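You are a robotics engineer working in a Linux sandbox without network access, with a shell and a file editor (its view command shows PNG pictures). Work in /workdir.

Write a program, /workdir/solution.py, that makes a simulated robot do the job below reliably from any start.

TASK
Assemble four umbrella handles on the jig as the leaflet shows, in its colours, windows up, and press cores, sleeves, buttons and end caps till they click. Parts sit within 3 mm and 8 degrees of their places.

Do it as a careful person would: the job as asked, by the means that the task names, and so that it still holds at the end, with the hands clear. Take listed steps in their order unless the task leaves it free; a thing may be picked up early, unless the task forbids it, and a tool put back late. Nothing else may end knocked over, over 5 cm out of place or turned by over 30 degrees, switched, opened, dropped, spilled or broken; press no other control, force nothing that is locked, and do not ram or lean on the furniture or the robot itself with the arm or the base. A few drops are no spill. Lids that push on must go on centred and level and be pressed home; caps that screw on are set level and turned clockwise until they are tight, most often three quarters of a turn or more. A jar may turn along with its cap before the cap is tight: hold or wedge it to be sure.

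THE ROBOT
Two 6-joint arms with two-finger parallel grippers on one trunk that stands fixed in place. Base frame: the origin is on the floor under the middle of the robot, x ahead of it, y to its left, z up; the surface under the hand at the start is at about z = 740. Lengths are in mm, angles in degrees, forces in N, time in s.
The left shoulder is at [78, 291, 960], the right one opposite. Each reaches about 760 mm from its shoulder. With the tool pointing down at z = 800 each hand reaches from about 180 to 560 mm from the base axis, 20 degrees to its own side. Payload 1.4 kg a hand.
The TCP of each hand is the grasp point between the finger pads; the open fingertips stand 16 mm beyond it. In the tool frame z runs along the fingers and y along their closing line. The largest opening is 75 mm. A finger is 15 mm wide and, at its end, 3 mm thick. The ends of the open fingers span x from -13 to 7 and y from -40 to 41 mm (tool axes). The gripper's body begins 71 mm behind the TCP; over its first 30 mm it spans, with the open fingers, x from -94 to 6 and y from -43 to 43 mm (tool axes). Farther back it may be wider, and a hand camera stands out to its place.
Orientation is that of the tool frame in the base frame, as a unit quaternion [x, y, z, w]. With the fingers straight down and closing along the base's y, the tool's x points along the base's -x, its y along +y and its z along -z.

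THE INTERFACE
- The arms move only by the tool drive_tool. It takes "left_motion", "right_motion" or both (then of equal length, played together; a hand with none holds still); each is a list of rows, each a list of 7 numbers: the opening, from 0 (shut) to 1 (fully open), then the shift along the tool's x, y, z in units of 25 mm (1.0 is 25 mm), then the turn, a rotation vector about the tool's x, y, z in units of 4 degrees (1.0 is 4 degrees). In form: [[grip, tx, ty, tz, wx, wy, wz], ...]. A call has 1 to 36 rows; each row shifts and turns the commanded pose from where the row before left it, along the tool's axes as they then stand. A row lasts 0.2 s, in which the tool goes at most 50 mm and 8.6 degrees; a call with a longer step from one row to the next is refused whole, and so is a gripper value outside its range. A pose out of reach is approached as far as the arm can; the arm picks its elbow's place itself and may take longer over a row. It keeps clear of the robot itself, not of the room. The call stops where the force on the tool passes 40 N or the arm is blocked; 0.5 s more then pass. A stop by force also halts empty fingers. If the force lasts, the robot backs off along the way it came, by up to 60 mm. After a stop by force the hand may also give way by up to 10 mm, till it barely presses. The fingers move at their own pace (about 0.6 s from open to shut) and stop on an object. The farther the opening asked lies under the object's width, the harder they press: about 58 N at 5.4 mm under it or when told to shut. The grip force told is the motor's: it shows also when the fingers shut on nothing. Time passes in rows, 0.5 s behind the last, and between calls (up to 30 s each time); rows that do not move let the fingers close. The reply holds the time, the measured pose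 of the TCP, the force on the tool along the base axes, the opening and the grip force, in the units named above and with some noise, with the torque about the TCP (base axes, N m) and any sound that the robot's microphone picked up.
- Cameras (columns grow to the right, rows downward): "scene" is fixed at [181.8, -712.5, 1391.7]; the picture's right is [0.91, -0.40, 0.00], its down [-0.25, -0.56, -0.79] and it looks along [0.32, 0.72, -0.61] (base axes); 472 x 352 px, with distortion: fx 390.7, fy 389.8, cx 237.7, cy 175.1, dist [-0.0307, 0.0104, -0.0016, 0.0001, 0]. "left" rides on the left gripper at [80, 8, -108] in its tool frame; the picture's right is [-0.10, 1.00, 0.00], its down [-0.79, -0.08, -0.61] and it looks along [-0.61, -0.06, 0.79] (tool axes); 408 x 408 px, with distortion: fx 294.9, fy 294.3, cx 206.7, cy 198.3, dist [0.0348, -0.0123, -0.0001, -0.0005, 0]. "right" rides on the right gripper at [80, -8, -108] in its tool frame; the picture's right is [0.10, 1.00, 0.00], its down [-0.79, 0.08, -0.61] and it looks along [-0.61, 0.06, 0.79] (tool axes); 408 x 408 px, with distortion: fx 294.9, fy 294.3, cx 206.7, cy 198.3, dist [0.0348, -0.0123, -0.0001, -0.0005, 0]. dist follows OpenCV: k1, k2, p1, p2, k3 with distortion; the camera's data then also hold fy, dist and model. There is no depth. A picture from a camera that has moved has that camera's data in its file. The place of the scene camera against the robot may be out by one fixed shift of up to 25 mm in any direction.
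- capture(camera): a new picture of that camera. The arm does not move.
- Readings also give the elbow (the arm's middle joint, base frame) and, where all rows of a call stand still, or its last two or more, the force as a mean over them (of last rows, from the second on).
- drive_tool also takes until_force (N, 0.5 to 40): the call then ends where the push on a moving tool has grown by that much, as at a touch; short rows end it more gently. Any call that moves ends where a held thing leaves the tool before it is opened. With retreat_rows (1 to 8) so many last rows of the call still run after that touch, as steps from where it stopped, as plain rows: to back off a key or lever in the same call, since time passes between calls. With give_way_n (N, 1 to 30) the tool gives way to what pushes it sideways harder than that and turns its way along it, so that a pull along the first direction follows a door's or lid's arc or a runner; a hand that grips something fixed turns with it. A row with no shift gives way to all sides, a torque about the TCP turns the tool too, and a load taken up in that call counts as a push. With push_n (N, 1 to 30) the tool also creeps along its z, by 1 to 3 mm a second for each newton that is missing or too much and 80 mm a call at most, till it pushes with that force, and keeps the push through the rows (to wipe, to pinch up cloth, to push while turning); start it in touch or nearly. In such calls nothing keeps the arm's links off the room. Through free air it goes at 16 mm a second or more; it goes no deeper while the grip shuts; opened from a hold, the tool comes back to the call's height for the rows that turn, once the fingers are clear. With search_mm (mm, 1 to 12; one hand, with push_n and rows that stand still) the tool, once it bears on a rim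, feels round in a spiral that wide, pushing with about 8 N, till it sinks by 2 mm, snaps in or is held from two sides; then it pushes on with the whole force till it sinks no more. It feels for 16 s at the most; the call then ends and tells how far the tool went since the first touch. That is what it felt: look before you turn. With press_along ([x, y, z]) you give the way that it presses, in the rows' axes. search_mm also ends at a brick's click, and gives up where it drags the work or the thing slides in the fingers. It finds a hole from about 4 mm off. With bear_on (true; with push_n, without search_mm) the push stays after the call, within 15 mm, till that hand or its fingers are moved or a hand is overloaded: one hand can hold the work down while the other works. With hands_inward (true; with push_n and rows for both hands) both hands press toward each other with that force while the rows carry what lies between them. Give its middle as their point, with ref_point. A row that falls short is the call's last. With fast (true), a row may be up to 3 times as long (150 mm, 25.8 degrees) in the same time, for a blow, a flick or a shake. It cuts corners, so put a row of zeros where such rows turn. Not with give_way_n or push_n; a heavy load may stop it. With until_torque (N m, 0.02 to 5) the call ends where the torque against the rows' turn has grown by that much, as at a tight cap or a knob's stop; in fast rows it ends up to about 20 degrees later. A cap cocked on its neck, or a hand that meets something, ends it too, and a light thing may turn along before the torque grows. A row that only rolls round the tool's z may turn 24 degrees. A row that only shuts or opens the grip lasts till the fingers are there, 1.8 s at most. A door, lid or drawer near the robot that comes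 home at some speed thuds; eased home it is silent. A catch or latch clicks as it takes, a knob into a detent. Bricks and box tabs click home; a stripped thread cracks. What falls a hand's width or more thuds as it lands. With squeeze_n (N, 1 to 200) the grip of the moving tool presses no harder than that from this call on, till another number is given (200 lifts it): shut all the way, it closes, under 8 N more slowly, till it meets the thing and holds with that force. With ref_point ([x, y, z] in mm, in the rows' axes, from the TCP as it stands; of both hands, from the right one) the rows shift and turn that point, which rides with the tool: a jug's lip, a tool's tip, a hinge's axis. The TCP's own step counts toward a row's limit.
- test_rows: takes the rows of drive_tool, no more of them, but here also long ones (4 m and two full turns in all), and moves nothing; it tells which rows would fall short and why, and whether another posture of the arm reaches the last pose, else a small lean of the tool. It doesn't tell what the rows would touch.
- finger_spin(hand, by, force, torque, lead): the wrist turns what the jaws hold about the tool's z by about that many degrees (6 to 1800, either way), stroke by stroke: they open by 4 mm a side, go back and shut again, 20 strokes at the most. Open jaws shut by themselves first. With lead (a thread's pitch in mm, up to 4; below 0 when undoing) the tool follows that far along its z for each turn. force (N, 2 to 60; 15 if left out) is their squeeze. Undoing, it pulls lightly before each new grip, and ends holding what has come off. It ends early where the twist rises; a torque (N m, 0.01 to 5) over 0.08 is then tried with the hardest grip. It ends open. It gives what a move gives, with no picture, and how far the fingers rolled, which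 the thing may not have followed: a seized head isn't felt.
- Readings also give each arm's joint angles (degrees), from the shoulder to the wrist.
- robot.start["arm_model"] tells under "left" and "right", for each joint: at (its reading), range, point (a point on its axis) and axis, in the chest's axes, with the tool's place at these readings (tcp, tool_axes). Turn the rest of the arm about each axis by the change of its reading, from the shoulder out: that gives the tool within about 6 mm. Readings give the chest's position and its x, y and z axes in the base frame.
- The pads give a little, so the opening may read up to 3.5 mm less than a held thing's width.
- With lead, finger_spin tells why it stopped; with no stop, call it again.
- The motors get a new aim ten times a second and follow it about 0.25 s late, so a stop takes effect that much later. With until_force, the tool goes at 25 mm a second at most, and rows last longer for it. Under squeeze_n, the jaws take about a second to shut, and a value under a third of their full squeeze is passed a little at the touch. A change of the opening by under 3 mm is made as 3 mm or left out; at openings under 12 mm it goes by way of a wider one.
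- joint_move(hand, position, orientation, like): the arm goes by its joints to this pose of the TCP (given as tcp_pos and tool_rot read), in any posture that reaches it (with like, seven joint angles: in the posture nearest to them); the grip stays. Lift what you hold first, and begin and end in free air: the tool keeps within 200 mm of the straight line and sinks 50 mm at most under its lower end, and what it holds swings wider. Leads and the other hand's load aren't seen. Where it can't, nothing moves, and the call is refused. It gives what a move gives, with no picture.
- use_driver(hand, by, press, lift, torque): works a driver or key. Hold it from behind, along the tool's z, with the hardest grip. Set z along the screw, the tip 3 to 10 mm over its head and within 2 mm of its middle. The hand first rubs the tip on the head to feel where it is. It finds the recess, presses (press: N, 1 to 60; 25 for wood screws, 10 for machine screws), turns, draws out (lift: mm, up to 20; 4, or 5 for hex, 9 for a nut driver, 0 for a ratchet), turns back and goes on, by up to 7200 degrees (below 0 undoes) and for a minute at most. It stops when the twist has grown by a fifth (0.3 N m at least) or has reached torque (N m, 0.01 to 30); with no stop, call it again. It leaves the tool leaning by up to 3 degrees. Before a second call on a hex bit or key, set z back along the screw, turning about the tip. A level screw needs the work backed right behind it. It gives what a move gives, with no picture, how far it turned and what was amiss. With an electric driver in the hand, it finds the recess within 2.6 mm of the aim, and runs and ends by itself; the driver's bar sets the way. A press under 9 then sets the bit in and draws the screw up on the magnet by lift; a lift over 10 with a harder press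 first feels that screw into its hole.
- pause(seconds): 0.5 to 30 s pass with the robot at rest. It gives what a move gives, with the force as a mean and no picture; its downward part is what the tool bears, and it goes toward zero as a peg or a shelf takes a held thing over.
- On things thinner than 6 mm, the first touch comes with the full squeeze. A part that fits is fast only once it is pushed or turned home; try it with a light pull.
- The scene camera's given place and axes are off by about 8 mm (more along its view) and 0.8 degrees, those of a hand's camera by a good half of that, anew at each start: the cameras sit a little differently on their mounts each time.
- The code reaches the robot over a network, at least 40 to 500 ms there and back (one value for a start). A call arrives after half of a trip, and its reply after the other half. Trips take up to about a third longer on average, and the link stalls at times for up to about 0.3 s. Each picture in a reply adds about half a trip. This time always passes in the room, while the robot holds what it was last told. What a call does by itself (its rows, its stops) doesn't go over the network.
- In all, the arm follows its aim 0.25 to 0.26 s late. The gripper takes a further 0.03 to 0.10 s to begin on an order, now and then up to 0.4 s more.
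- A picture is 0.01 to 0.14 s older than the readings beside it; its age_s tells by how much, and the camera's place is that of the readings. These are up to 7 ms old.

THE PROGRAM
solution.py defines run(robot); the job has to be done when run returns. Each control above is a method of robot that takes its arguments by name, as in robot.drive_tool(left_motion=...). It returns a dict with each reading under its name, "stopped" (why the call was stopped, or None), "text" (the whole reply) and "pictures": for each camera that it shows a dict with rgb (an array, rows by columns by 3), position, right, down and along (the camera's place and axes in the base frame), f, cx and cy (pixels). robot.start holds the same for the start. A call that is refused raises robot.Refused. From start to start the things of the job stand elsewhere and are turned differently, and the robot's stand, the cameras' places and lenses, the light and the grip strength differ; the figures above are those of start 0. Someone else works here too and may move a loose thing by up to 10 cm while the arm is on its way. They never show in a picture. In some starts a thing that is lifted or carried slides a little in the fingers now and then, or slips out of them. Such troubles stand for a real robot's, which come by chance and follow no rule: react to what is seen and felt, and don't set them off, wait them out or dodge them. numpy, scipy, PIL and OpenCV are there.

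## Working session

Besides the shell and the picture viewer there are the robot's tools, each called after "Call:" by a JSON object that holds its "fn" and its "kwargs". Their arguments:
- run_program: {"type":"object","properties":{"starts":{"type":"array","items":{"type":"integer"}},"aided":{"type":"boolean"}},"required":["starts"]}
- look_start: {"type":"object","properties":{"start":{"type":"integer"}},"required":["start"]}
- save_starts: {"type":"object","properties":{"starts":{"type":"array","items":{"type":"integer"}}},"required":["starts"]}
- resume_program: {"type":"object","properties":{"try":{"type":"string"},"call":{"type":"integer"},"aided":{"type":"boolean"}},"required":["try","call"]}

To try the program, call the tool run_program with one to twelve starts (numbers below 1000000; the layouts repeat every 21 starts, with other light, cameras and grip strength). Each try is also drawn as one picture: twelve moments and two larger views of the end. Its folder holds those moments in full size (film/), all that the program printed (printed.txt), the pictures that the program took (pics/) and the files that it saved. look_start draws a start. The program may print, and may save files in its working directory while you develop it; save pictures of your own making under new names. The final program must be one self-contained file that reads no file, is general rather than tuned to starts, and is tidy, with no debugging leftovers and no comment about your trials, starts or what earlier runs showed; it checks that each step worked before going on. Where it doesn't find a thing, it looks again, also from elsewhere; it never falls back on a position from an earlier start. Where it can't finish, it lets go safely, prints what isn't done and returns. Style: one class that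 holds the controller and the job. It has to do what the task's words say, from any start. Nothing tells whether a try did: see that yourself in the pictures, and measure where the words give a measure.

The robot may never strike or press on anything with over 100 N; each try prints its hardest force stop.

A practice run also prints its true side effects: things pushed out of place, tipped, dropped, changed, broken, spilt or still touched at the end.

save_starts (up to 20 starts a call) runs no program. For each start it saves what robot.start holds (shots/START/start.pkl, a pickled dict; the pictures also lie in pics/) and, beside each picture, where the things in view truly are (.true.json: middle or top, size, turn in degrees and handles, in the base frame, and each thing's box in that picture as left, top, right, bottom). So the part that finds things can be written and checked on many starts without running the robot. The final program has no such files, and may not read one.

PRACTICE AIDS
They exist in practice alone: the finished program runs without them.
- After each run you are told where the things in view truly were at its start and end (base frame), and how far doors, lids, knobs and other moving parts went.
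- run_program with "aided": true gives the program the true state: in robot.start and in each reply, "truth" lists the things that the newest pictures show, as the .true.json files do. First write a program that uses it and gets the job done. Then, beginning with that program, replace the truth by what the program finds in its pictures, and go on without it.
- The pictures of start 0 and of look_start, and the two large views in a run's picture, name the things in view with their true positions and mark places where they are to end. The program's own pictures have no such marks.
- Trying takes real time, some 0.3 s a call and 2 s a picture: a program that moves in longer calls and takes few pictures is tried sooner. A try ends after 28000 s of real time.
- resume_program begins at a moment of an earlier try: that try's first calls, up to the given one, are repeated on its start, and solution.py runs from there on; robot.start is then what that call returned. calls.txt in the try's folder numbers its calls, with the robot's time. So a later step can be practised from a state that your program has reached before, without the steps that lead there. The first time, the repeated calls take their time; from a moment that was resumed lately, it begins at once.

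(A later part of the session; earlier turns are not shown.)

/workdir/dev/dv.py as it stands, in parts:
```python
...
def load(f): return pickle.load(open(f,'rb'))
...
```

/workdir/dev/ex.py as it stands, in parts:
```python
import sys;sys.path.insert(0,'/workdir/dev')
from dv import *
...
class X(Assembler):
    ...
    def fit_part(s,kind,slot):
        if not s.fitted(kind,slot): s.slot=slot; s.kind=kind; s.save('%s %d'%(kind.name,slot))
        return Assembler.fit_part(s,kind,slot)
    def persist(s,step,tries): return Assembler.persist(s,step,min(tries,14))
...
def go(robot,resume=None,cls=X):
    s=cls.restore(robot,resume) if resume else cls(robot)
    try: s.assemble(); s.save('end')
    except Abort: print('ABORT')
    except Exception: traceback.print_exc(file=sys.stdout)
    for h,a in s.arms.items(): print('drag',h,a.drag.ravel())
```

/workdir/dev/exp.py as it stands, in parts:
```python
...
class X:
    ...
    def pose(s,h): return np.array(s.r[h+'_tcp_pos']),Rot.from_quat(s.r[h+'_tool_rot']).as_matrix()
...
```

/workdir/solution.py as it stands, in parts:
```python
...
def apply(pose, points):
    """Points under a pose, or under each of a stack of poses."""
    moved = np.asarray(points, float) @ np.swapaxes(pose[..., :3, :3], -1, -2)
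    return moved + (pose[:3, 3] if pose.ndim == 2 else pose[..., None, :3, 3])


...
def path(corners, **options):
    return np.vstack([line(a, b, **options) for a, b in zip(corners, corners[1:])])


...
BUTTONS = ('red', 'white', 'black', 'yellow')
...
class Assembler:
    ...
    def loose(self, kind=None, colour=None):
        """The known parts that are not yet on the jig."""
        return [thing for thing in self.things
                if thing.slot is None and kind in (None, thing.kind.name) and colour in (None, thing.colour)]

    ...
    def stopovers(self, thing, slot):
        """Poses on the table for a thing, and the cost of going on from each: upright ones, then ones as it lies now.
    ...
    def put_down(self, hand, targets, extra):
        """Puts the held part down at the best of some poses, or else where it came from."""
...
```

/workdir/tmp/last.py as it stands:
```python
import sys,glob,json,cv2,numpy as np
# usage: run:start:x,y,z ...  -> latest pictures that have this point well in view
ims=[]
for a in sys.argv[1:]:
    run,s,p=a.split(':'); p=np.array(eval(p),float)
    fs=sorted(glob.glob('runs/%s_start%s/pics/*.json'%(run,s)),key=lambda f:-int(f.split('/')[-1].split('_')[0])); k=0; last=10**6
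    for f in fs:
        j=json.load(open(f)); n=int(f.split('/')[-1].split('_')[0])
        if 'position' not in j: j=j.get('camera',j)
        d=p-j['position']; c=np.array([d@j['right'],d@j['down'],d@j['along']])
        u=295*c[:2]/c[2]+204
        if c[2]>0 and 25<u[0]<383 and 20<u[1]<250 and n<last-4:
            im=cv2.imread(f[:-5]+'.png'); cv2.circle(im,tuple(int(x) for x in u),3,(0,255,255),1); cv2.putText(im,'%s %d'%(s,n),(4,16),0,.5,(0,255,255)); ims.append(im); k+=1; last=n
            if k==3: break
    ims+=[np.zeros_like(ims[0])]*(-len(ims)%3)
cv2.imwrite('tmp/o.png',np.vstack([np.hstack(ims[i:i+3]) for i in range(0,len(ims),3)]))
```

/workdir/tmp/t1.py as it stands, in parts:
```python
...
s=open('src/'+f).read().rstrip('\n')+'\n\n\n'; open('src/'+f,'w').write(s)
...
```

```bash
cd /workdir; python tmp/last.py 074:84014:470,150,795 074:105015:495,240,803 074:840008:470,140,800
```

```text
(no output)
```

View /workdir/tmp/o.png

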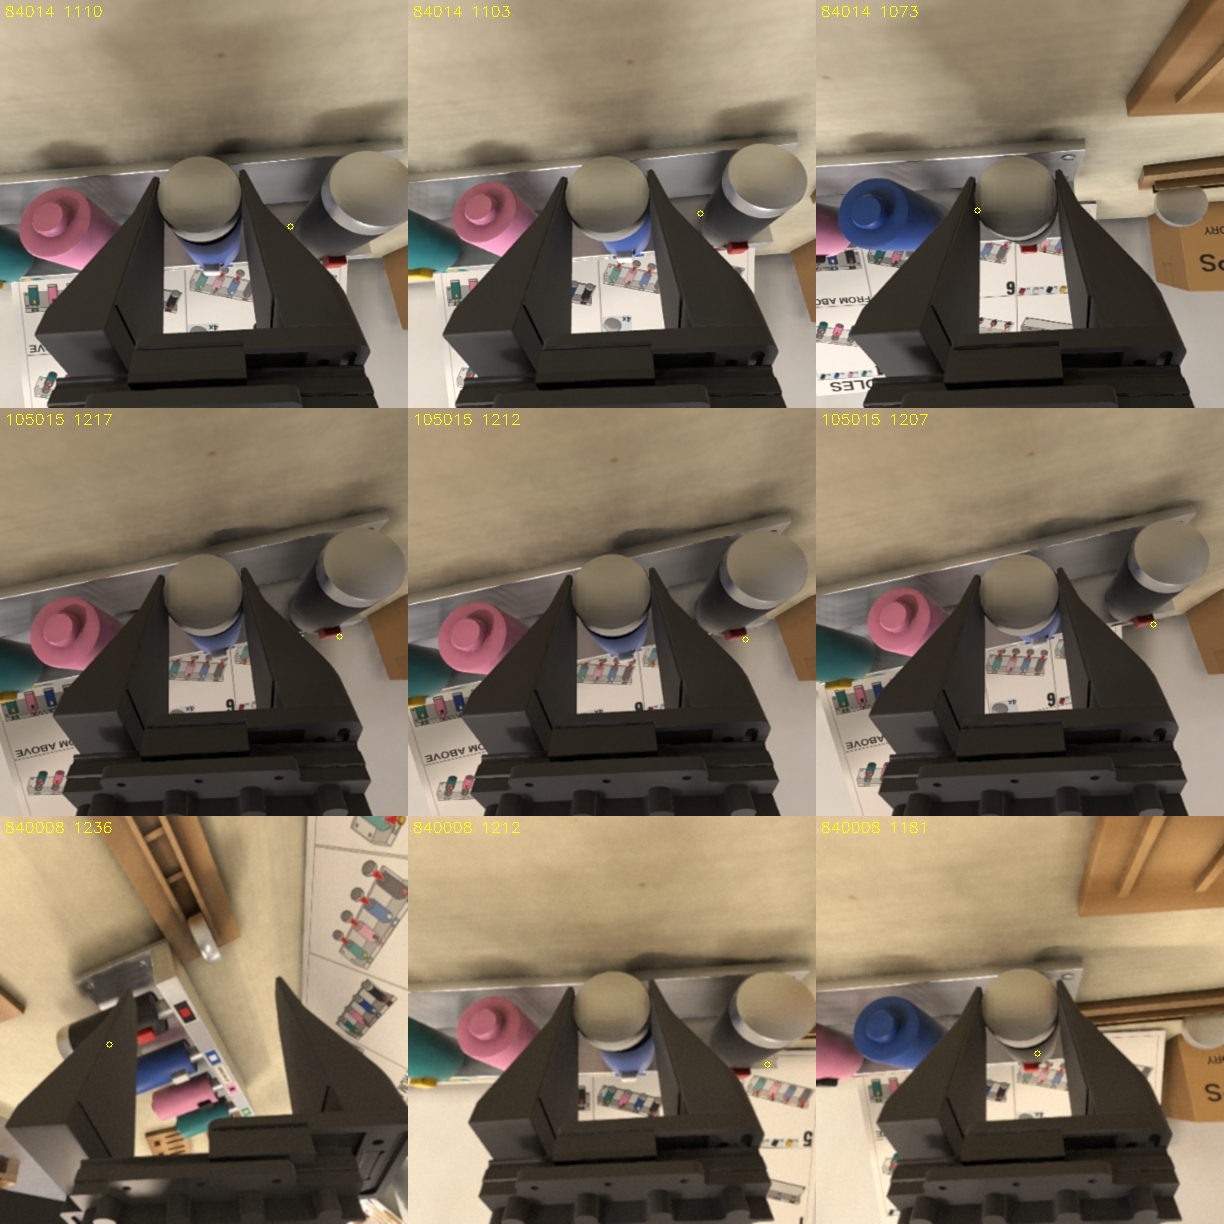

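View /workdir/runs/074_start84014/film.png

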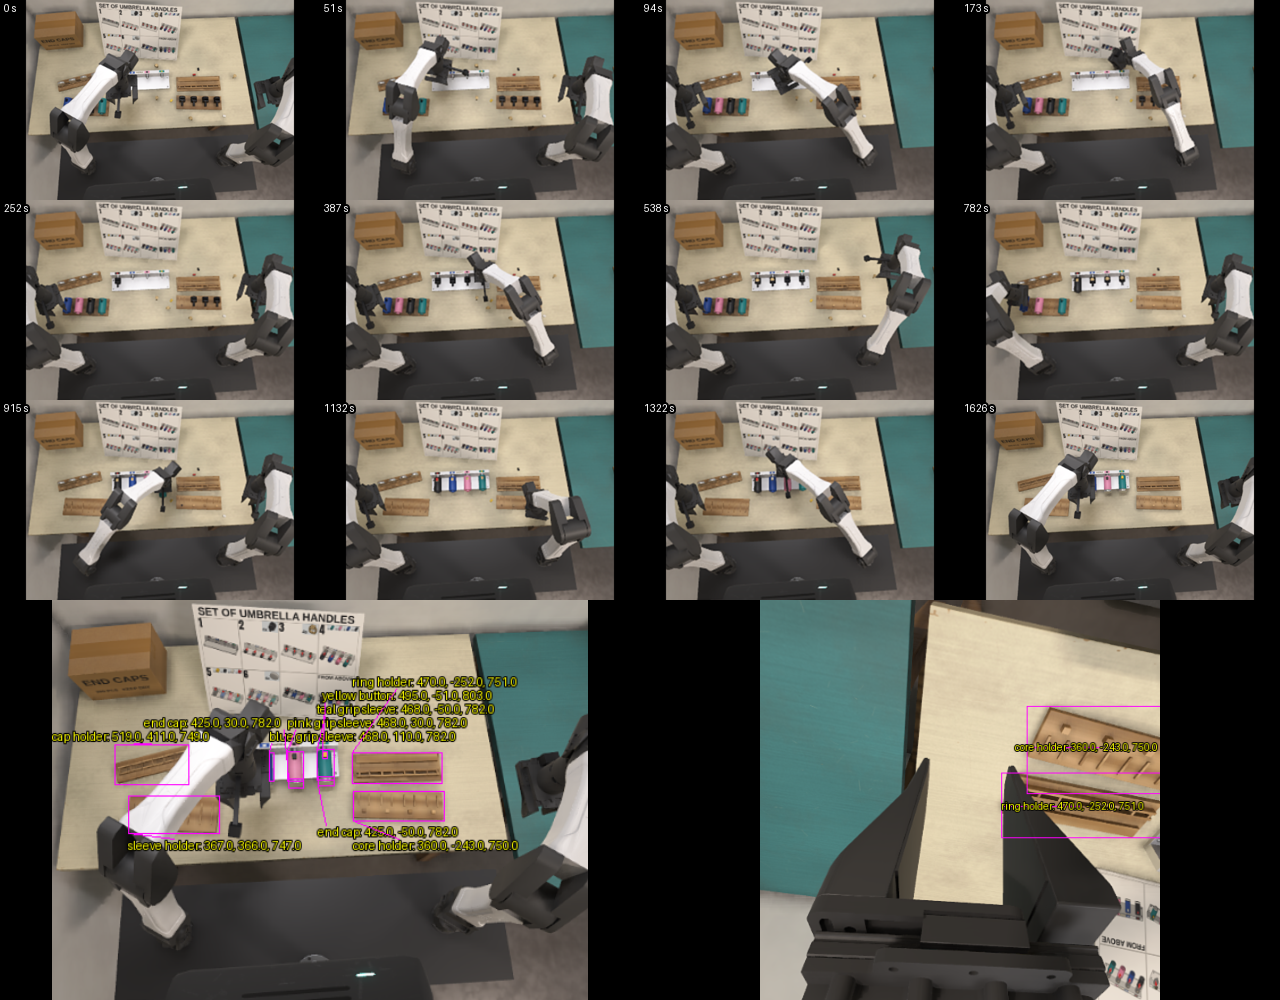

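```bash
cd /workdir; python tmp/last.py 074:84014:425,110,782
```

```text
(no output)
```

Call:
{"fn": "run_program", "kwargs": {"starts": [4201,8403,12605,16806,25210,33611,52513,73518,94519,147015,315017,735009]}}

```text
start 4201: the program ran to its end; ended at 1784 s after 1082 calls; force stops 0; side effects: none; picture: runs/075_start4201/film.png
truly, at the start (base frame, mm): beige catch middle [588.0, -144.0, 753.0], turned 40.0 degrees; beige catch middle [533.0, -87.0, 753.0], turned 83.0 degrees; beige catch middle [398.0, -38.0, 753.0], turned -128.0 degrees; beige catch middle [402.0, 122.0, 753.0], turned -38.0 degrees; sprung core middle [360.0, -104.0, 767.0], turned -179.0 degrees; sprung core middle [361.0, -166.0, 767.0], turned -179.0 degrees; sprung core middle [362.0, -228.0, 767.0], turned -179.0 degrees; sprung core middle [363.0, -290.0, 767.0], turned -179.0 degrees; black grip sleeve middle [365.0, 267.0, 770.0], turned -178.0 degrees; blue grip sleeve middle [361.0, 391.0, 770.0], turned -178.0 degrees; pink grip sleeve middle [363.0, 329.0, 770.0], turned -178.0 degrees; teal grip sleeve middle [367.0, 205.0, 770.0], turned -178.0 degrees; white button middle [296.0, -248.0, 744.0], turned 32.0 degrees; yellow button middle [571.0, -297.0, 744.0], turned 143.0 degrees; end cap middle [520.0, 375.0, 770.0], turned -152.0 degrees; end cap middle [531.0, 498.0, 770.0], turned -152.0 degrees
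truly, at the end (base frame, mm): black grip sleeve middle [468.0, 240.0, 782.0], turned 111.0 degrees; blue grip sleeve middle [468.0, 160.0, 782.0], turned -92.0 degrees; pink grip sleeve middle [468.0, 80.0, 782.0], turned -94.0 degrees; teal grip sleeve middle [468.0, 0.0, 782.0], turned -96.0 degrees; red button middle [494.0, 240.0, 803.0], turned 179.0 degrees; white button middle [495.0, 159.0, 803.0], turned -180.0 degrees; black button middle [494.0, 80.0, 803.0], turned 175.0 degrees; yellow button middle [495.0, -1.0, 803.0], turned 180.0 degrees; end cap middle [425.0, 80.0, 782.0], turned -93.0 degrees; end cap middle [425.0, 0.0, 782.0], turned 114.0 degrees; end cap middle [425.0, 240.0, 782.0], turned -90.0 degrees; end cap middle [425.0, 160.0, 782.0], turned -91.0 degrees; sleeve holder middle [366.0, 298.0, 747.0], turned -88.0 degrees; core holder middle [362.0, -197.0, 750.0], turned -89.0 degrees; ring holder middle [470.0, -190.0, 751.0], turned -90.0 degrees; cap holder middle [522.0, 406.0, 749.0], turned -95.0 degrees
Trying again: the catch is not where it was seen
All four handles are assembled.

start 8403: the program ran to its end; ended at 1875 s after 1040 calls; force stops 0; side effects: none; picture: runs/075_start8403/film.png
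truly, at the start (base frame, mm): beige catch middle [382.0, -437.0, 753.0], turned -85.0 degrees; beige catch middle [486.0, -165.0, 753.0], turned 92.0 degrees; beige catch middle [287.0, -27.0, 753.0], turned 81.0 degrees; beige catch middle [378.0, -124.0, 753.0], turned 81.0 degrees; sprung core middle [309.0, -106.0, 767.0], turned 175.0 degrees; sprung core middle [303.0, -168.0, 767.0], turned 175.0 degrees; sprung core middle [297.0, -230.0, 767.0], turned 175.0 degrees; sprung core middle [291.0, -291.0, 767.0], turned 175.0 degrees; black grip sleeve middle [277.0, 247.0, 770.0], turned -178.0 degrees; pink grip sleeve middle [275.0, 309.0, 770.0], turned -178.0 degrees; teal grip sleeve middle [279.0, 185.0, 770.0], turned -178.0 degrees; red button middle [440.0, -94.0, 752.0], turned -6.0 degrees; white button middle [525.0, -135.0, 744.0], turned 97.0 degrees; black button middle [211.0, -330.0, 744.0], turned 62.0 degrees; yellow button middle [511.0, -423.0, 744.0], turned 164.0 degrees; end cap middle [539.0, 231.0, 770.0], turned -142.0 degrees
truly, at the end (base frame, mm): black grip sleeve middle [418.0, 140.0, 782.0], turned 100.0 degrees; blue grip sleeve middle [418.0, 60.0, 782.0], turned -102.0 degrees; pink grip sleeve middle [418.0, -20.0, 782.0], turned 102.0 degrees; teal grip sleeve middle [418.0, -100.0, 782.0], turned -151.0 degrees; red button middle [444.0, 140.0, 803.0], turned -180.0 degrees; white button middle [445.0, 60.0, 803.0], turned -180.0 degrees; black button middle [444.0, -20.0, 803.0], turned -180.0 degrees; yellow button middle [444.0, -101.0, 803.0], turned -180.0 degrees; end cap middle [375.0, 140.0, 782.0], turned -141.0 degrees; end cap middle [375.0, -20.0, 782.0], turned 93.0 degrees; end cap middle [375.0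, 60.0, 782.0], turned 107.0 degrees; end cap middle [375.0, -100.0, 782.0], turned 102.0 degrees; core holder middle [301.0, -198.0, 750.0], turned -95.0 degrees; ring holder middle [420.0, -290.0, 751.0], turned -90.0 degrees; sleeve holder middle [278.0, 278.0, 747.0], turned -88.0 degrees; cap holder middle [536.0, 262.0, 749.0], turned -85.0 degrees
Trying again: the fingers missed the button
All four handles are assembled.

start 12605: the program ran to its end; ended at 1572 s after 1048 calls; force stops 0; side effects: none; picture: runs/075_start12605/film.png
truly, at the start (base frame, mm): beige catch middle [516.0, -522.0, 753.0], turned 135.0 degrees; beige catch middle [381.0, 54.0, 753.0], turned -46.0 degrees; beige catch middle [278.0, -174.0, 753.0], turned -102.0 degrees; beige catch middle [283.0, -345.0, 753.0], turned -145.0 degrees; sprung core middle [359.0, -197.0, 767.0], turned 180.0 degrees; sprung core middle [359.0, -259.0, 767.0], turned -180.0 degrees; sprung core middle [359.0, -321.0, 767.0], turned 180.0 degrees; sprung core middle [359.0, -383.0, 767.0], turned 180.0 degrees; black grip sleeve middle [346.0, 309.0, 770.0], turned 175.0 degrees; blue grip sleeve middle [356.0, 433.0, 770.0], turned 175.0 degrees; pink grip sleeve middle [351.0, 371.0, 770.0], turned 175.0 degrees; teal grip sleeve middle [341.0, 248.0, 770.0], turned 175.0 degrees; red button middle [477.0, -400.0, 754.0], turned -56.0 degrees; white button middle [320.0, -132.0, 744.0], turned -139.0 degrees; black button middle [256.0, -261.0, 744.0], turned -48.0 degrees; yellow button middle [566.0, -299.0, 744.0], turned -36.0 degrees
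truly, at the end (base frame, mm): black grip sleeve middle [468.0, 140.0, 782.0], turned -93.0 degrees; blue grip sleeve middle [468.0, 60.0, 782.0], turned -97.0 degrees; pink grip sleeve middle [468.0, -20.0, 782.0], turned -100.0 degrees; teal grip sleeve middle [468.0, -100.0, 782.0], turned 96.0 degrees; red button middle [495.0, 139.0, 803.0], turned -1.0 degrees; white button middle [495.0, 59.0, 803.0], turned 180.0 degrees; black button middle [495.0, -21.0, 803.0], turned 0.0 degrees; yellow button middle [494.0, -101.0, 803.0], turned 0.0 degrees; end cap middle [425.0, 140.0, 782.0], turned -94.0 degrees; end cap middle [425.0, -20.0, 782.0], turned -136.0 degrees; end cap middle [425.0, -100.0, 782.0], turned -92.0 degrees; end cap middle [425.0, 60.0, 782.0], turned -100.0 degrees; core holder middle [360.0, -290.0, 750.0], turned -90.0 degrees; sleeve holder middle [351.0, 340.0, 747.0], turned -95.0 degrees; ring holder middle [479.0, -293.0, 751.0], turned -91.0 degrees; cap holder middle [474.0, 324.0, 749.0], turned -80.0 degrees
Trying again: the fingers do not get round the button
All four handles are assembled.

start 16806: the program ran to its end; ended at 1713 s after 1121 calls; force stops 0; side effects: none; picture: runs/075_start16806/film.png
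truly, at the start (base frame, mm): beige catch middle [285.0, -432.0, 753.0], turned 160.0 degrees; beige catch middle [614.0, -215.0, 753.0], turned 101.0 degrees; beige catch middle [350.0, 148.0, 753.0], turned 65.0 degrees; beige catch middle [242.0, -58.0, 753.0], turned 148.0 degrees; sprung core middle [320.0, -139.0, 767.0], turned -180.0 degrees; sprung core middle [320.0, -201.0, 767.0], turned -180.0 degrees; sprung core middle [320.0, -263.0, 767.0], turned -180.0 degrees; sprung core middle [320.0, -325.0, 767.0], turned -180.0 degrees; black grip sleeve middle [266.0, 342.0, 770.0], turned 174.0 degrees; blue grip sleeve middle [278.0, 465.0, 770.0], turned 174.0 degrees; pink grip sleeve middle [272.0, 404.0, 770.0], turned 174.0 degrees; teal grip sleeve middle [260.0, 280.0, 770.0], turned 174.0 degrees; white button middle [225.0, -133.0, 744.0], turned 170.0 degrees; black button middle [260.0, -10.0, 744.0], turned 13.0 degrees; yellow button middle [256.0, -351.0, 744.0], turned -152.0 degrees; end cap middle [429.0, 372.0, 770.0], turned -159.0 degrees
truly, at the end (base frame, mm): black grip sleeve middle [418.0, 190.0, 782.0], turned 115.0 degrees; blue grip sleeve middle [418.0, 110.0, 782.0], turned -106.0 degrees; pink grip sleeve middle [418.0, 30.0, 782.0], turned -94.0 degrees; teal grip sleeve middle [418.0, -50.0, 782.0], turned -91.0 degrees; white button middle [445.0, 110.0, 803.0], turned 0.0 degrees; black button middle [445.0, 30.0, 803.0], turned 180.0 degrees; yellow button middle [444.0, -50.0, 803.0], turned -180.0 degrees; end cap middle [375.0, 110.0, 782.0], turned -119.0 degrees; end cap middle [375.0, -50.0, 782.0], turned 124.0 degrees; end cap middle [375.0, 190.0, 782.0], turned 128.0 degrees; end cap middle [375.0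, 30.0, 782.0], turned -95.0 degrees; core holder middle [321.0, -232.0, 750.0], turned -90.0 degrees; ring holder middle [420.0, -240.0, 751.0], turned -90.0 degrees; sleeve holder middle [271.0, 371.0, 747.0], turned -96.0 degrees; cap holder middle [435.0, 402.0, 749.0], turned -102.0 degrees; leaflet middle [671.0, 155.0, 873.0], turned -97.0 degrees
All four handles are assembled.

start 25210: the program ran to its end; ended at 1893 s after 1168 calls; force stops 0; side effects: none; picture: runs/075_start25210/film.png
truly, at the start (base frame, mm): beige catch middle [274.0, -112.0, 753.0], turned -23.0 degrees; beige catch middle [359.0, 10.0, 753.0], turned -170.0 degrees; beige catch middle [269.0, -12.0, 753.0], turned -131.0 degrees; sprung core middle [359.0, -147.0, 767.0], turned -180.0 degrees; sprung core middle [359.0, -209.0, 767.0], turned 180.0 degrees; sprung core middle [359.0, -271.0, 767.0], turned -180.0 degrees; sprung core middle [359.0, -333.0, 767.0], turned -180.0 degrees; black grip sleeve middle [307.0, 282.0, 770.0], turned 179.0 degrees; blue grip sleeve middle [309.0, 406.0, 770.0], turned 179.0 degrees; pink grip sleeve middle [308.0, 344.0, 770.0], turned 179.0 degrees; teal grip sleeve middle [307.0, 220.0, 770.0], turned 179.0 degrees; red button middle [450.0, -393.0, 744.0], turned 118.0 degrees; white button middle [409.0, -175.0, 744.0], turned 31.0 degrees; black button middle [556.0, -207.0, 744.0], turned 166.0 degrees; yellow button middle [306.0, -226.0, 744.0], turned -19.0 degrees; end cap middle [492.0, 382.0, 770.0], turned -176.0 degrees
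truly, at the end (base frame, mm): black grip sleeve middle [468.0, 190.0, 782.0], turned -98.0 degrees; blue grip sleeve middle [468.0, 110.0, 782.0], turned -93.0 degrees; pink grip sleeve middle [468.0, 30.0, 782.0], turned -93.0 degrees; teal grip sleeve middle [468.0, -50.0, 782.0], turned -95.0 degrees; red button middle [494.0, 191.0, 803.0], turned 0.0 degrees; white button middle [495.0, 109.0, 803.0], turned 180.0 degrees; black button middle [495.0, 30.0, 803.0], turned -180.0 degrees; yellow button middle [495.0, -49.0, 803.0], turned 0.0 degrees; end cap middle [425.0, 30.0, 782.0], turned -92.0 degrees; end cap middle [425.0, 110.0, 782.0], turned 141.0 degrees; end cap middle [425.0, -50.0, 782.0], turned -137.0 degrees; end cap middle [425.0, 190.0, 782.0], turned -97.0 degrees; core holder middle [360.0, -238.0, 750.0], turned -90.0 degrees; sleeve holder middle [310.0, 313.0, 747.0], turned -91.0 degrees; ring holder middle [470.0, -240.0, 751.0], turned -90.0 degrees; cap holder middle [507.0, 409.0, 749.0], turned -119.0 degrees
Trying again: the fingers missed the button
Trying again: the button is not where it was seen
All four handles are assembled.

start 33611: the program ran to its end; ended at 1912 s after 1208 calls; force stops 0; side effects: none; picture: runs/075_start33611/film.png
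truly, at the start (base frame, mm): beige catch middle [379.0, -39.0, 753.0], turned -162.0 degrees; beige catch middle [445.0, -53.0, 753.0], turned -90.0 degrees; beige catch middle [323.0, -248.0, 753.0], turned 164.0 degrees; beige catch middle [331.0, -26.0, 753.0], turned -180.0 degrees; sprung core middle [393.0, -134.0, 767.0], turned -175.0 degrees; sprung core middle [398.0, -196.0, 767.0], turned -175.0 degrees; sprung core middle [404.0, -258.0, 767.0], turned -175.0 degrees; sprung core middle [410.0, -319.0, 767.0], turned -175.0 degrees; black grip sleeve middle [365.0, 258.0, 770.0], turned 179.0 degrees; blue grip sleeve middle [366.0, 382.0, 770.0], turned 179.0 degrees; pink grip sleeve middle [365.0, 320.0, 770.0], turned 179.0 degrees; teal grip sleeve middle [364.0, 196.0, 770.0], turned 179.0 degrees; red button middle [573.0, -370.0, 744.0], turned 106.0 degrees; white button middle [633.0, -338.0, 744.0], turned -78.0 degrees; black button middle [330.0, 98.0, 744.0], turned -39.0 degrees; yellow button middle [485.0, -83.0, 744.0], turned 27.0 degrees
truly, at the end (base frame, mm): black grip sleeve middle [518.0, 190.0, 782.0], turned -98.0 degrees; blue grip sleeve middle [518.0, 110.0, 782.0], turned -94.0 degrees; pink grip sleeve middle [518.0, 30.0, 782.0], turned 96.0 degrees; teal grip sleeve middle [518.0, -50.0, 782.0], turned 95.0 degrees; red button middle [545.0, 190.0, 803.0], turned 180.0 degrees; white button middle [545.0, 108.0, 803.0], turned 0.0 degrees; black button middle [545.0, 29.0, 803.0], turned 0.0 degrees; yellow button middle [543.0, -49.0, 803.0], turned 0.0 degrees; end cap middle [475.0, 30.0, 782.0], turned -111.0 degrees; end cap middle [475.0, 190.0, 782.0], turned -97.0 degrees; end cap middle [475.0,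 110.0, 782.0], turned -94.0 degrees; end cap middle [475.0, -50.0, 782.0], turned -104.0 degrees; core holder middle [402.0, -227.0, 750.0], turned -85.0 degrees; ring holder middle [520.0, -240.0, 751.0], turned -90.0 degrees; sleeve holder middle [367.0, 289.0, 747.0], turned -91.0 degrees
Trying again: the arm met something on its way
All four handles are assembled.

start 52513: the program ran to its end; ended at 1829 s after 1122 calls; force stops 1, the hardest at 40 N; side effects: none; picture: runs/075_start52513/film.png
truly, at the start (base frame, mm): beige catch middle [231.0, -44.0, 753.0], turned 32.0 degrees; beige catch middle [275.0, 136.0, 753.0], turned -75.0 degrees; beige catch middle [451.0, 58.0, 761.0], turned -86.0 degrees; beige catch middle [376.0, -72.0, 753.0], turned -36.0 degrees; sprung core middle [306.0, -176.0, 767.0], turned 178.0 degrees; sprung core middle [304.0, -238.0, 767.0], turned 178.0 degrees; sprung core middle [302.0, -300.0, 767.0], turned 178.0 degrees; sprung core middle [299.0, -362.0, 767.0], turned 178.0 degrees; black grip sleeve middle [258.0, 292.0, 770.0], turned 175.0 degrees; blue grip sleeve middle [268.0, 415.0, 770.0], turned 175.0 degrees; pink grip sleeve middle [263.0, 353.0, 770.0], turned 175.0 degrees; teal grip sleeve middle [253.0, 230.0, 770.0], turned 175.0 degrees; red button middle [293.0, -417.0, 744.0], turned -84.0 degrees; white button middle [281.0, -91.0, 744.0], turned -91.0 degrees; black button middle [516.0, -312.0, 744.0], turned -38.0 degrees; yellow button middle [446.0, 140.0, 752.0], turned -21.0 degrees
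truly, at the end (base frame, mm): black grip sleeve middle [418.0, 190.0, 782.0], turned -97.0 degrees; blue grip sleeve middle [418.0, 110.0, 782.0], turned -93.0 degrees; pink grip sleeve middle [418.0, 30.0, 782.0], turned -96.0 degrees; teal grip sleeve middle [418.0, -50.0, 782.0], turned 102.0 degrees; white button middle [443.0, 109.0, 803.0], turned -1.0 degrees; black button middle [445.0, 30.0, 803.0], turned -1.0 degrees; yellow button middle [444.0, -51.0, 803.0], turned 0.0 degrees; end cap middle [375.0, 110.0, 782.0], turned -92.0 degrees; end cap middle [375.0, 30.0, 782.0], turned -96.0 degrees; end cap middle [375.0, 190.0, 782.0], turned -90.0 degrees; end cap middle [375.0, -50.0, 782.0], turned 103.0 degrees; core holder middle [304.0, -268.0, 750.0], turned -92.0 degrees; ring holder middle [420.0, -240.0, 751.0], turned -90.0 degrees; sleeve holder middle [263.0, 322.0, 747.0], turned -95.0 degrees; cap holder middle [476.0, 362.0, 749.0], turned -64.0 degrees; leaflet middle [699.0, 27.0, 873.0], turned -96.0 degrees
All four handles are assembled.

start 73518: the program ran to its end; ended at 2054 s after 1368 calls; force stops 0; side effects: none; picture: runs/075_start73518/film.png
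truly, at the start (base frame, mm): beige catch middle [374.0, -1.0, 753.0], turned -146.0 degrees; beige catch middle [504.0, 10.0, 761.0], turned 133.0 degrees; beige catch middle [345.0, 62.0, 753.0], turned 130.0 degrees; beige catch middle [368.0, -427.0, 753.0], turned 106.0 degrees; sprung core middle [359.0, -147.0, 767.0], turned 180.0 degrees; sprung core middle [359.0, -209.0, 767.0], turned -180.0 degrees; sprung core middle [359.0, -271.0, 767.0], turned 180.0 degrees; sprung core middle [359.0, -333.0, 767.0], turned 180.0 degrees; black grip sleeve middle [316.0, 285.0, 770.0], turned 179.0 degrees; blue grip sleeve middle [318.0, 409.0, 770.0], turned 179.0 degrees; pink grip sleeve middle [317.0, 347.0, 770.0], turned 179.0 degrees; teal grip sleeve middle [315.0, 223.0, 770.0], turned 179.0 degrees; red button middle [292.0, -285.0, 744.0], turned 146.0 degrees; white button middle [572.0, -374.0, 744.0], turned -33.0 degrees; black button middle [459.0, -317.0, 754.0], turned -12.0 degrees; yellow button middle [560.0, -65.0, 744.0], turned -11.0 degrees
truly, at the end (base frame, mm): black grip sleeve middle [468.0, 190.0, 782.0], turned 115.0 degrees; blue grip sleeve middle [468.0, 110.0, 782.0], turned -94.0 degrees; pink grip sleeve middle [468.0, 30.0, 782.0], turned -97.0 degrees; teal grip sleeve middle [468.0, -50.0, 782.0], turned -95.0 degrees; red button middle [495.0, 190.0, 803.0], turned 0.0 degrees; white button middle [495.0, 108.0, 803.0], turned 179.0 degrees; black button middle [495.0, 30.0, 803.0], turned 0.0 degrees; yellow button middle [495.0, -50.0, 803.0], turned 0.0 degrees; end cap middle [425.0, 110.0, 782.0], turned -93.0 degrees; end cap middle [425.0, 30.0, 782.0], turned -103.0 degrees; end cap middle [425.0, -50.0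, 782.0], turned -95.0 degrees; end cap middle [425.0, 190.0, 782.0], turned 95.0 degrees; sleeve holder middle [319.0, 316.0, 747.0], turned -91.0 degrees; core holder middle [360.0, -240.0, 750.0], turned -90.0 degrees; ring holder middle [471.0, -248.0, 751.0], turned -96.0 degrees; cap holder middle [533.0, 396.0, 749.0], turned -123.0 degrees
Trying again: the fingers do not get round the button
Trying again: the fingers missed the button
Trying again: the fingers missed the button
Trying again: the fingers missed the button
Trying again: the fingers missed the button
Trying again: the fingers do not get round the button
Trying again: the fingers missed the button
Trying again: the fingers do not get round the button
Trying again: the fingers do not get round the button
Trying again: the fingers missed the button
Trying again: the fingers missed the button
Trying again: the fingers missed the button
All four handles are assembled.

start 94519: the program ran to its end; ended at 1484 s after 1064 calls; force stops 0; side effects: none; picture: runs/075_start94519/film.png
truly, at the start (base frame, mm): beige catch middle [443.0, -175.0, 751.0], turned 82.0 degrees; beige catch middle [487.0, 118.0, 761.0], turned 116.0 degrees; beige catch middle [629.0, -374.0, 753.0], turned 14.0 degrees; beige catch middle [397.0, 122.0, 753.0], turned 5.0 degrees; sprung core middle [346.0, -110.0, 767.0], turned -180.0 degrees; sprung core middle [346.0, -172.0, 767.0], turned -180.0 degrees; sprung core middle [347.0, -234.0, 767.0], turned -180.0 degrees; sprung core middle [347.0, -296.0, 767.0], turned -180.0 degrees; black grip sleeve middle [349.0, 391.0, 770.0], turned 172.0 degrees; blue grip sleeve middle [365.0, 514.0, 770.0], turned 172.0 degrees; pink grip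 sleeve middle [357.0, 452.0, 770.0], turned 172.0 degrees; teal grip sleeve middle [340.0, 329.0, 770.0], turned 172.0 degrees; red button middle [316.0, 18.0, 744.0], turned -128.0 degrees; white button middle [378.0, -378.0, 744.0], turned 36.0 degrees; black button middle [459.0, 29.0, 752.0], turned 143.0 degrees; yellow button middle [259.0, -56.0, 744.0], turned -48.0 degrees
truly, at the end (base frame, mm): black grip sleeve middle [468.0, 240.0, 782.0], turned -107.0 degrees; blue grip sleeve middle [468.0, 160.0, 782.0], turned 92.0 degrees; pink grip sleeve middle [468.0, 80.0, 782.0], turned 127.0 degrees; teal grip sleeve middle [468.0, 0.0, 782.0], turned -101.0 degrees; red button middle [495.0, 241.0, 803.0], turned -180.0 degrees; white button middle [494.0, 161.0, 803.0], turned 1.0 degrees; black button middle [494.0, 79.0, 803.0], turned -179.0 degrees; yellow button middle [495.0, 0.0, 803.0], turned 180.0 degrees; end cap middle [425.0, 80.0, 782.0], turned 95.0 degrees; end cap middle [425.0, 240.0, 782.0], turned 92.0 degrees; end cap middle [425.0, 160.0, 782.0], turned 94.0 degrees; end cap middle [425.0, 0.0, 782.0], turned -97.0 degrees; core holder middle [348.0, -203.0, 750.0], turned -90.0 degrees; sleeve holder middle [355.0, 421.0, 747.0], turned -98.0 degrees; cap holder middle [564.0, 357.0, 749.0], turned -70.0 degrees; ring holder middle [558.0, -166.0, 751.0], turned -88.0 degrees
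All four handles are assembled.

start 147015: the program ran to its end; ended at 1802 s after 1121 calls; force stops 0; side effects: none; picture: runs/075_start147015/film.png
truly, at the start (base frame, mm): beige catch middle [567.0, -405.0, 753.0], turned -138.0 degrees; beige catch middle [598.0, -330.0, 753.0], turned 87.0 degrees; beige catch middle [347.0, -22.0, 753.0], turned 2.0 degrees; beige catch middle [275.0, -276.0, 753.0], turned -132.0 degrees; sprung core middle [354.0, -113.0, 767.0], turned -178.0 degrees; sprung core middle [357.0, -175.0, 767.0], turned -178.0 degrees; sprung core middle [359.0, -237.0, 767.0], turned -178.0 degrees; sprung core middle [361.0, -299.0, 767.0], turned -178.0 degrees; black grip sleeve middle [332.0, 379.0, 770.0], turned 166.0 degrees; blue grip sleeve middle [362.0, 500.0, 770.0], turned 166.0 degrees; pink grip sleeve middle [347.0, 440.0, 770.0], turned 166.0 degrees; teal grip sleeve middle [317.0, 319.0, 770.0], turned 166.0 degrees; white button middle [511.0, 114.0, 752.0], turned 4.0 degrees; black button middle [511.0, 216.0, 752.0], turned 90.0 degrees; yellow button middle [577.0, -121.0, 744.0], turned 34.0 degrees; end cap middle [517.0, 448.0, 770.0], turned -161.0 degrees
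truly, at the end (base frame, mm): black grip sleeve middle [468.0, 240.0, 782.0], turned -96.0 degrees; blue grip sleeve middle [468.0, 160.0, 782.0], turned -92.0 degrees; pink grip sleeve middle [468.0, 80.0, 782.0], turned -93.0 degrees; teal grip sleeve middle [468.0, 0.0, 782.0], turned -100.0 degrees; red button middle [495.0, 240.0, 803.0], turned 0.0 degrees; white button middle [495.0, 158.0, 803.0], turned 0.0 degrees; black button middle [495.0, 79.0, 803.0], turned 180.0 degrees; yellow button middle [495.0, 1.0, 803.0], turned 0.0 degrees; end cap middle [425.0, 0.0, 782.0], turned -164.0 degrees; end cap middle [425.0, 80.0, 782.0], turned -92.0 degrees; end cap middle [425.0, 160.0, 782.0], turned -90.0 degrees; core holder middle [359.0, -206.0, 750.0], turned -88.0 degrees; ring holder middle [470.0, -190.0, 751.0], turned -90.0 degrees; sleeve holder middle [341.0, 409.0, 747.0], turned -104.0 degrees
All four handles are assembled.

start 315017: the program ran to its end; ended at 1663 s after 1121 calls; force stops 0; side effects: none; picture: runs/075_start315017/film.png
truly, at the start (base frame, mm): beige catch middle [348.0, -53.0, 753.0], turned 62.0 degrees; beige catch middle [360.0, 141.0, 753.0], turned -50.0 degrees; beige catch middle [273.0, -9.0, 753.0], turned 102.0 degrees; beige catch middle [693.0, -387.0, 753.0], turned 79.0 degrees; sprung core middle [339.0, -206.0, 767.0], turned -179.0 degrees; sprung core middle [339.0, -268.0, 767.0], turned -179.0 degrees; sprung core middle [340.0, -330.0, 767.0], turned -179.0 degrees; sprung core middle [341.0, -392.0, 767.0], turned -179.0 degrees; black grip sleeve middle [336.0, 322.0, 770.0], turned 164.0 degrees; pink grip sleeve middle [352.0, 381.0, 770.0], turned 164.0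 degrees; teal grip sleeve middle [319.0, 262.0, 770.0], turned 164.0 degrees; red button middle [484.0, -346.0, 758.0], turned 1.0 degrees; white button middle [461.0, -464.0, 744.0], turned -15.0 degrees; black button middle [421.0, 112.0, 744.0], turned 55.0 degrees; end cap middle [509.0, 335.0, 770.0], turned -139.0 degrees; end cap middle [493.0, 457.0, 770.0], turned -139.0 degrees
truly, at the end (base frame, mm): black grip sleeve middle [468.0, 140.0, 782.0], turned -111.0 degrees; blue grip sleeve middle [468.0, 60.0, 782.0], turned -103.0 degrees; pink grip sleeve middle [468.0, -20.0, 782.0], turned -172.0 degrees; teal grip sleeve middle [468.0, -100.0, 782.0], turned -95.0 degrees; red button middle [494.0, 139.0, 803.0], turned -180.0 degrees; white button middle [493.0, 61.0, 803.0], turned -1.0 degrees; black button middle [495.0, -21.0, 803.0], turned -1.0 degrees; yellow button middle [495.0, -101.0, 803.0], turned -1.0 degrees; end cap middle [425.0, 60.0, 782.0], turned 94.0 degrees; end cap middle [425.0, 140.0, 782.0], turned 113.0 degrees; end cap middle [425.0, -20.0, 782.0], turned 98.0 degrees; end cap middle [425.0, -100.0, 782.0], turned 106.0 degrees; core holder middle [341.0, -300.0, 750.0], turned -89.0 degrees; ring holder middle [469.0, -289.0, 751.0], turned -82.0 degrees; sleeve holder middle [346.0, 351.0, 747.0], turned -106.0 degrees; cap holder middle [505.0, 365.0, 749.0], turned -83.0 degrees
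All four handles are assembled.

start 735009: the program ran to its end; ended at 1878 s after 1294 calls; force stops 0; side effects: none; picture: runs/075_start735009/film.png
truly, at the start (base frame, mm): beige catch middle [601.0, -188.0, 753.0], turned -85.0 degrees; beige catch middle [339.0, 101.0, 753.0], turned -40.0 degrees; beige catch middle [271.0, 140.0, 753.0], turned -96.0 degrees; beige catch middle [480.0, -258.0, 751.0], turned 93.0 degrees; sprung core middle [260.0, -118.0, 767.0], turned -176.0 degrees; sprung core middle [264.0, -180.0, 767.0], turned -176.0 degrees; sprung core middle [269.0, -242.0, 767.0], turned -176.0 degrees; sprung core middle [273.0, -304.0, 767.0], turned -176.0 degrees; black grip sleeve middle [309.0, 277.0, 770.0], turned -176.0 degrees; blue grip sleeve middle [301.0, 401.0, 770.0], turned -176.0 degrees; pink grip sleeve middle [305.0, 339.0, 770.0], turned -176.0 degrees; teal grip sleeve middle [313.0, 215.0, 770.0], turned -176.0 degrees; red button middle [468.0, -412.0, 744.0], turned -46.0 degrees; white button middle [354.0, -323.0, 748.0], turned 31.0 degrees; black button middle [278.0, -412.0, 744.0], turned 3.0 degrees; yellow button middle [401.0, -402.0, 744.0], turned 170.0 degrees
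truly, at the end (base frame, mm): black grip sleeve middle [418.0, 190.0, 782.0], turned -92.0 degrees; blue grip sleeve middle [418.0, 110.0, 782.0], turned 94.0 degrees; pink grip sleeve middle [418.0, 30.0, 782.0], turned 95.0 degrees; teal grip sleeve middle [418.0, -50.0, 782.0], turned -94.0 degrees; red button middle [445.0, 190.0, 803.0], turned 180.0 degrees; white button middle [445.0, 110.0, 803.0], turned 0.0 degrees; black button middle [443.0, 31.0, 803.0], turned -1.0 degrees; yellow button middle [445.0, -51.0, 803.0], turned 179.0 degrees; end cap middle [375.0, 30.0, 782.0], turned 108.0 degrees; end cap middle [375.0, -50.0, 782.0], turned -92.0 degrees; end cap middle [375.0, 110.0, 782.0], turned 95.0 degrees; core holder middle [268.0, -212.0, 750.0], turned -86.0 degrees; ring holder middle [411.0, -229.0, 751.0], turned -88.0 degrees; sleeve holder middle [309.0, 308.0, 747.0], turned -86.0 degrees; cap holder middle [466.0, 397.0, 749.0], turned -102.0 degrees; leaflet middle [718.0, 98.0, 873.0], turned -83.0 degrees
All four handles are assembled.
```

```bash
cd /workdir; python tmp/last.py 074:84014:425,110,782 075:16806:444,190,803 075:52513:444,190,803 075:147015:425,240,782 075:735009:375,190,782; python - <<'E'
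import cv2
im=cv2.imread('/workdir/tmp/o.png'); cv2.imwrite('/workdir/tmp/o.png',cv2.resize(im,None,fx=.75,fy=.75,interpolation=cv2.INTER_AREA))
E
```

```text
(no output)
```

View /workdir/tmp/o.png

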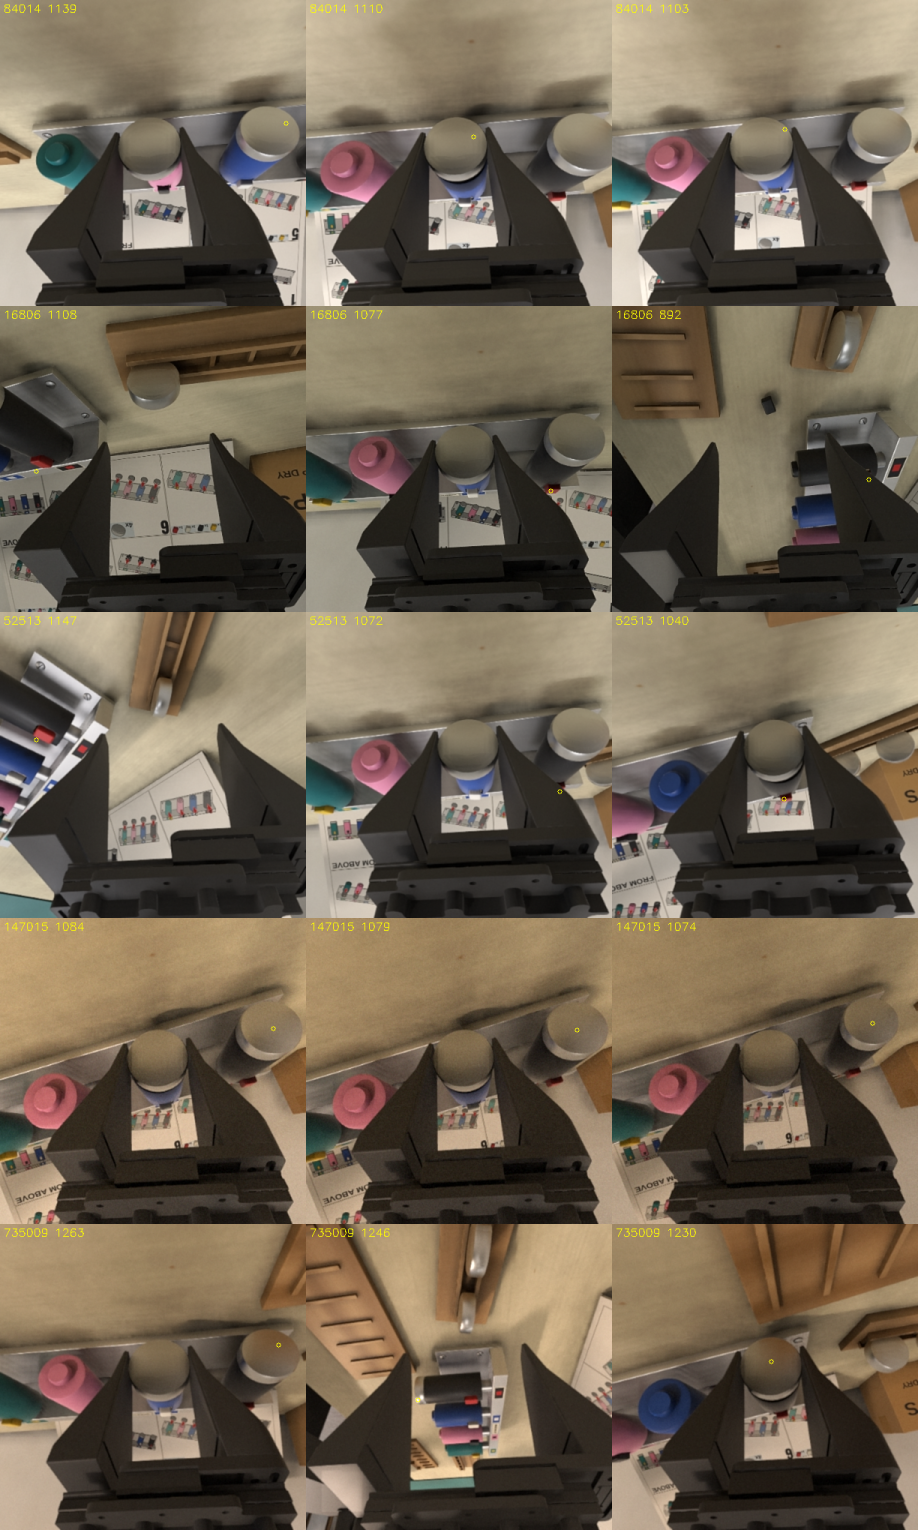

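```bash
cd /workdir; python - <<'E'
import glob,json,numpy as np
fs=sorted(glob.glob('runs/075_start73518/pics/*.json'),key=lambda f:int(f.split('/')[-1].split('_')[0]))
out=[];last=None
for f in fs:
    j=json.load(open(f)); j=j if 'position' in j else j['camera']
    if 'scene' in f: continue
    p=np.array(j['position'])+np.array(j['along'])*140
    if p[2]<770:
        if last is None or np.linalg.norm(p[:2]-last[:2])>25: out.append('\n%s:'%p.round())
        out.append(f.split('/')[-1][:-5].replace('_right','r').replace('_left','l')); last=p
print(' '.join(out))
E
```

```text
[279.  70. 764.]: 752l 
[ 585. -384.  769.]: 817r 837r 
[303. -35. 765.]: 882l 
[ 471. -315.  769.]: 1000r 1073r
```

```bash
cd /workdir; python - <<'E'
import glob,json,numpy as np,cv2
fs=sorted(glob.glob('runs/075_start73518/pics/*.json'),key=lambda f:int(f.split('/')[-1].split('_')[0]))
ims=[]
sel=[]
for i,f in enumerate(fs):
    n=int(f.split('/')[-1].split('_')[0])
    j=json.load(open(f)); j=j if 'position' in j else j['camera']
    if 930<n<1200: sel.append((n,f,j['position']))
print(len(sel),[s[0] for s in sel])
for k,(n,f,p) in enumerate(sel[:-1]):
    if sel[k+1][0]-n>3:
        im=cv2.imread(f[:-5]+'.png')[60:300,84:324]; cv2.putText(im,str(n),(4,16),0,.5,(0,255,255)); ims.append(im)
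ims=ims[:20]; ims+=[ims[0]*0]*(-len(ims)%5)
cv2.imwrite('tmp/o.png',np.vstack([np.hstack(ims[i:i+5]) for i in range(0,len(ims),5)]))
E
```

```text
61 [946, 948, 950, 952, 954, 967, 969, 971, 973, 975, 987, 989, 991, 994, 996, 998, 1000, 1010, 1012, 1014, 1016, 1018, 1028, 1030, 1032, 1034, 1036, 1047, 1049, 1051, 1053, 1055, 1065, 1067, 1069, 1071, 1073, 1087, 1089, 1091, 1093, 1095, 1108, 1110, 1112, 1114, 1116, 1128, 1130, 1132, 1134, 1136, 1146, 1148, 1150, 1155, 1157, 1165, 1175, 1196, 1198]
```

View /workdir/tmp/o.png

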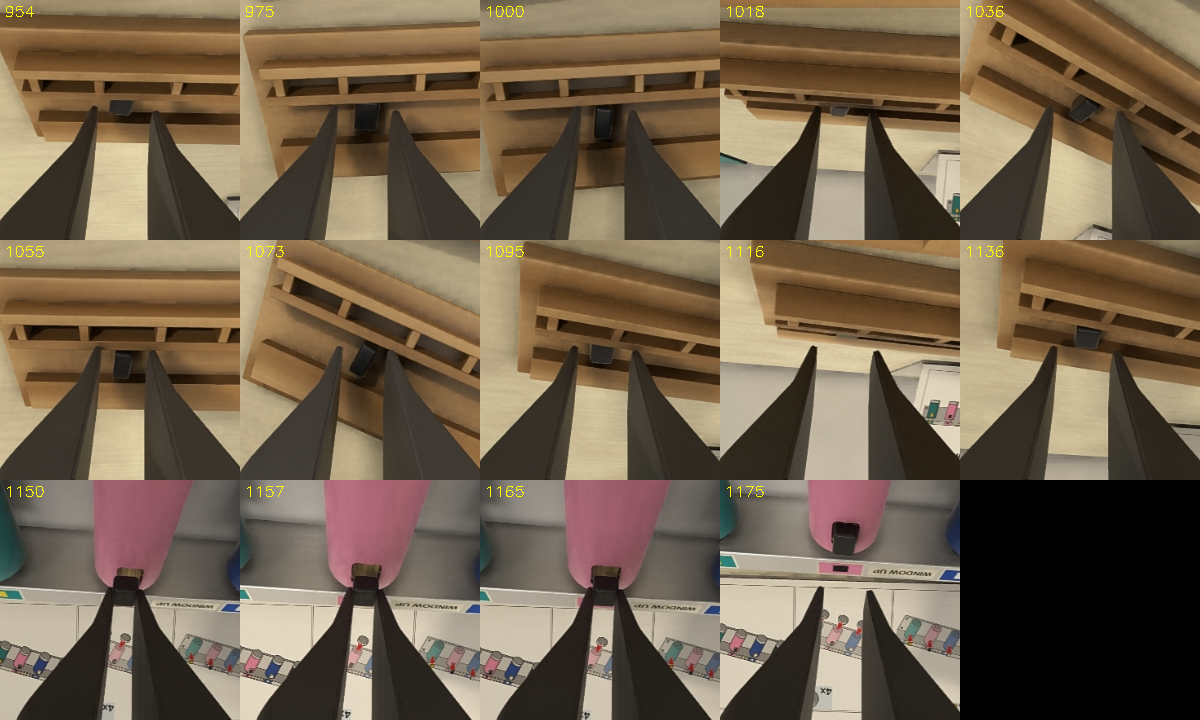

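```bash
cd /workdir; cat dev/wrap.py; cat > dev/wrap_tray.py <<'E'
import sys;sys.path.insert(0,'/workdir/dev')
from ex import *
class Y(X):
    def mount(s,h,slot):
        th=s.arms[h].held; s.put_down(h,*s.stopovers(th,slot)[0]); print('  GOT')
    def assemble(s):
        s.persist(s.find_all,5)
        print('TRUE',[(t['name'],t['centre'],t.get('yaw')) for t in s.robot.seen.values() if 'holder' in t['name']])
        for slot,c in enumerate(BUTTONS):
            def low(): return not any(t.pose[2,3]>746.5 and apply(inv(s.jig),t.pose[:3,3])[1]<-170 and not t.moves for t in s.loose('button',c))
            def step():
                s.fit_part(s.kinds['button'],slot); return low()
            if not low(): s.persist(step,6)
def run(robot): go(robot,None,Y)
E
cp dev/wrap_tray.py solution.py; grep -n "tray" src/*.py | cut -c1-170
```

```text
import sys;sys.path.insert(0,'/workdir/dev')
from ex import *
def run(robot): go(robot)
src/c_models.py:117:def tray_shape():
src/f_find.py:134:                fixture.pose = (self.find_tray(views[:1], fixture.pose) or fixture).pose
src/f_find.py:184:        self.wood, self.fixtures, trays = CELLS[wood], [], []
src/f_find.py:194:                    trays.append(abs(min(size) - 86) < 9 and self.find_tray(views, pose))
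src/f_find.py:196:        if any(trays):
src/f_find.py:197:            best = np.argmax([tray.quality if tray else 0 for tray in trays])
src/f_find.py:198:            self.fixtures[best] = trays[best]
src/f_find.py:201:    def find_tray(views, guess):
src/f_find.py:203:        model, doubt = tray_shape(), spread([4, 4, 2], [.5, .5, 2])
```

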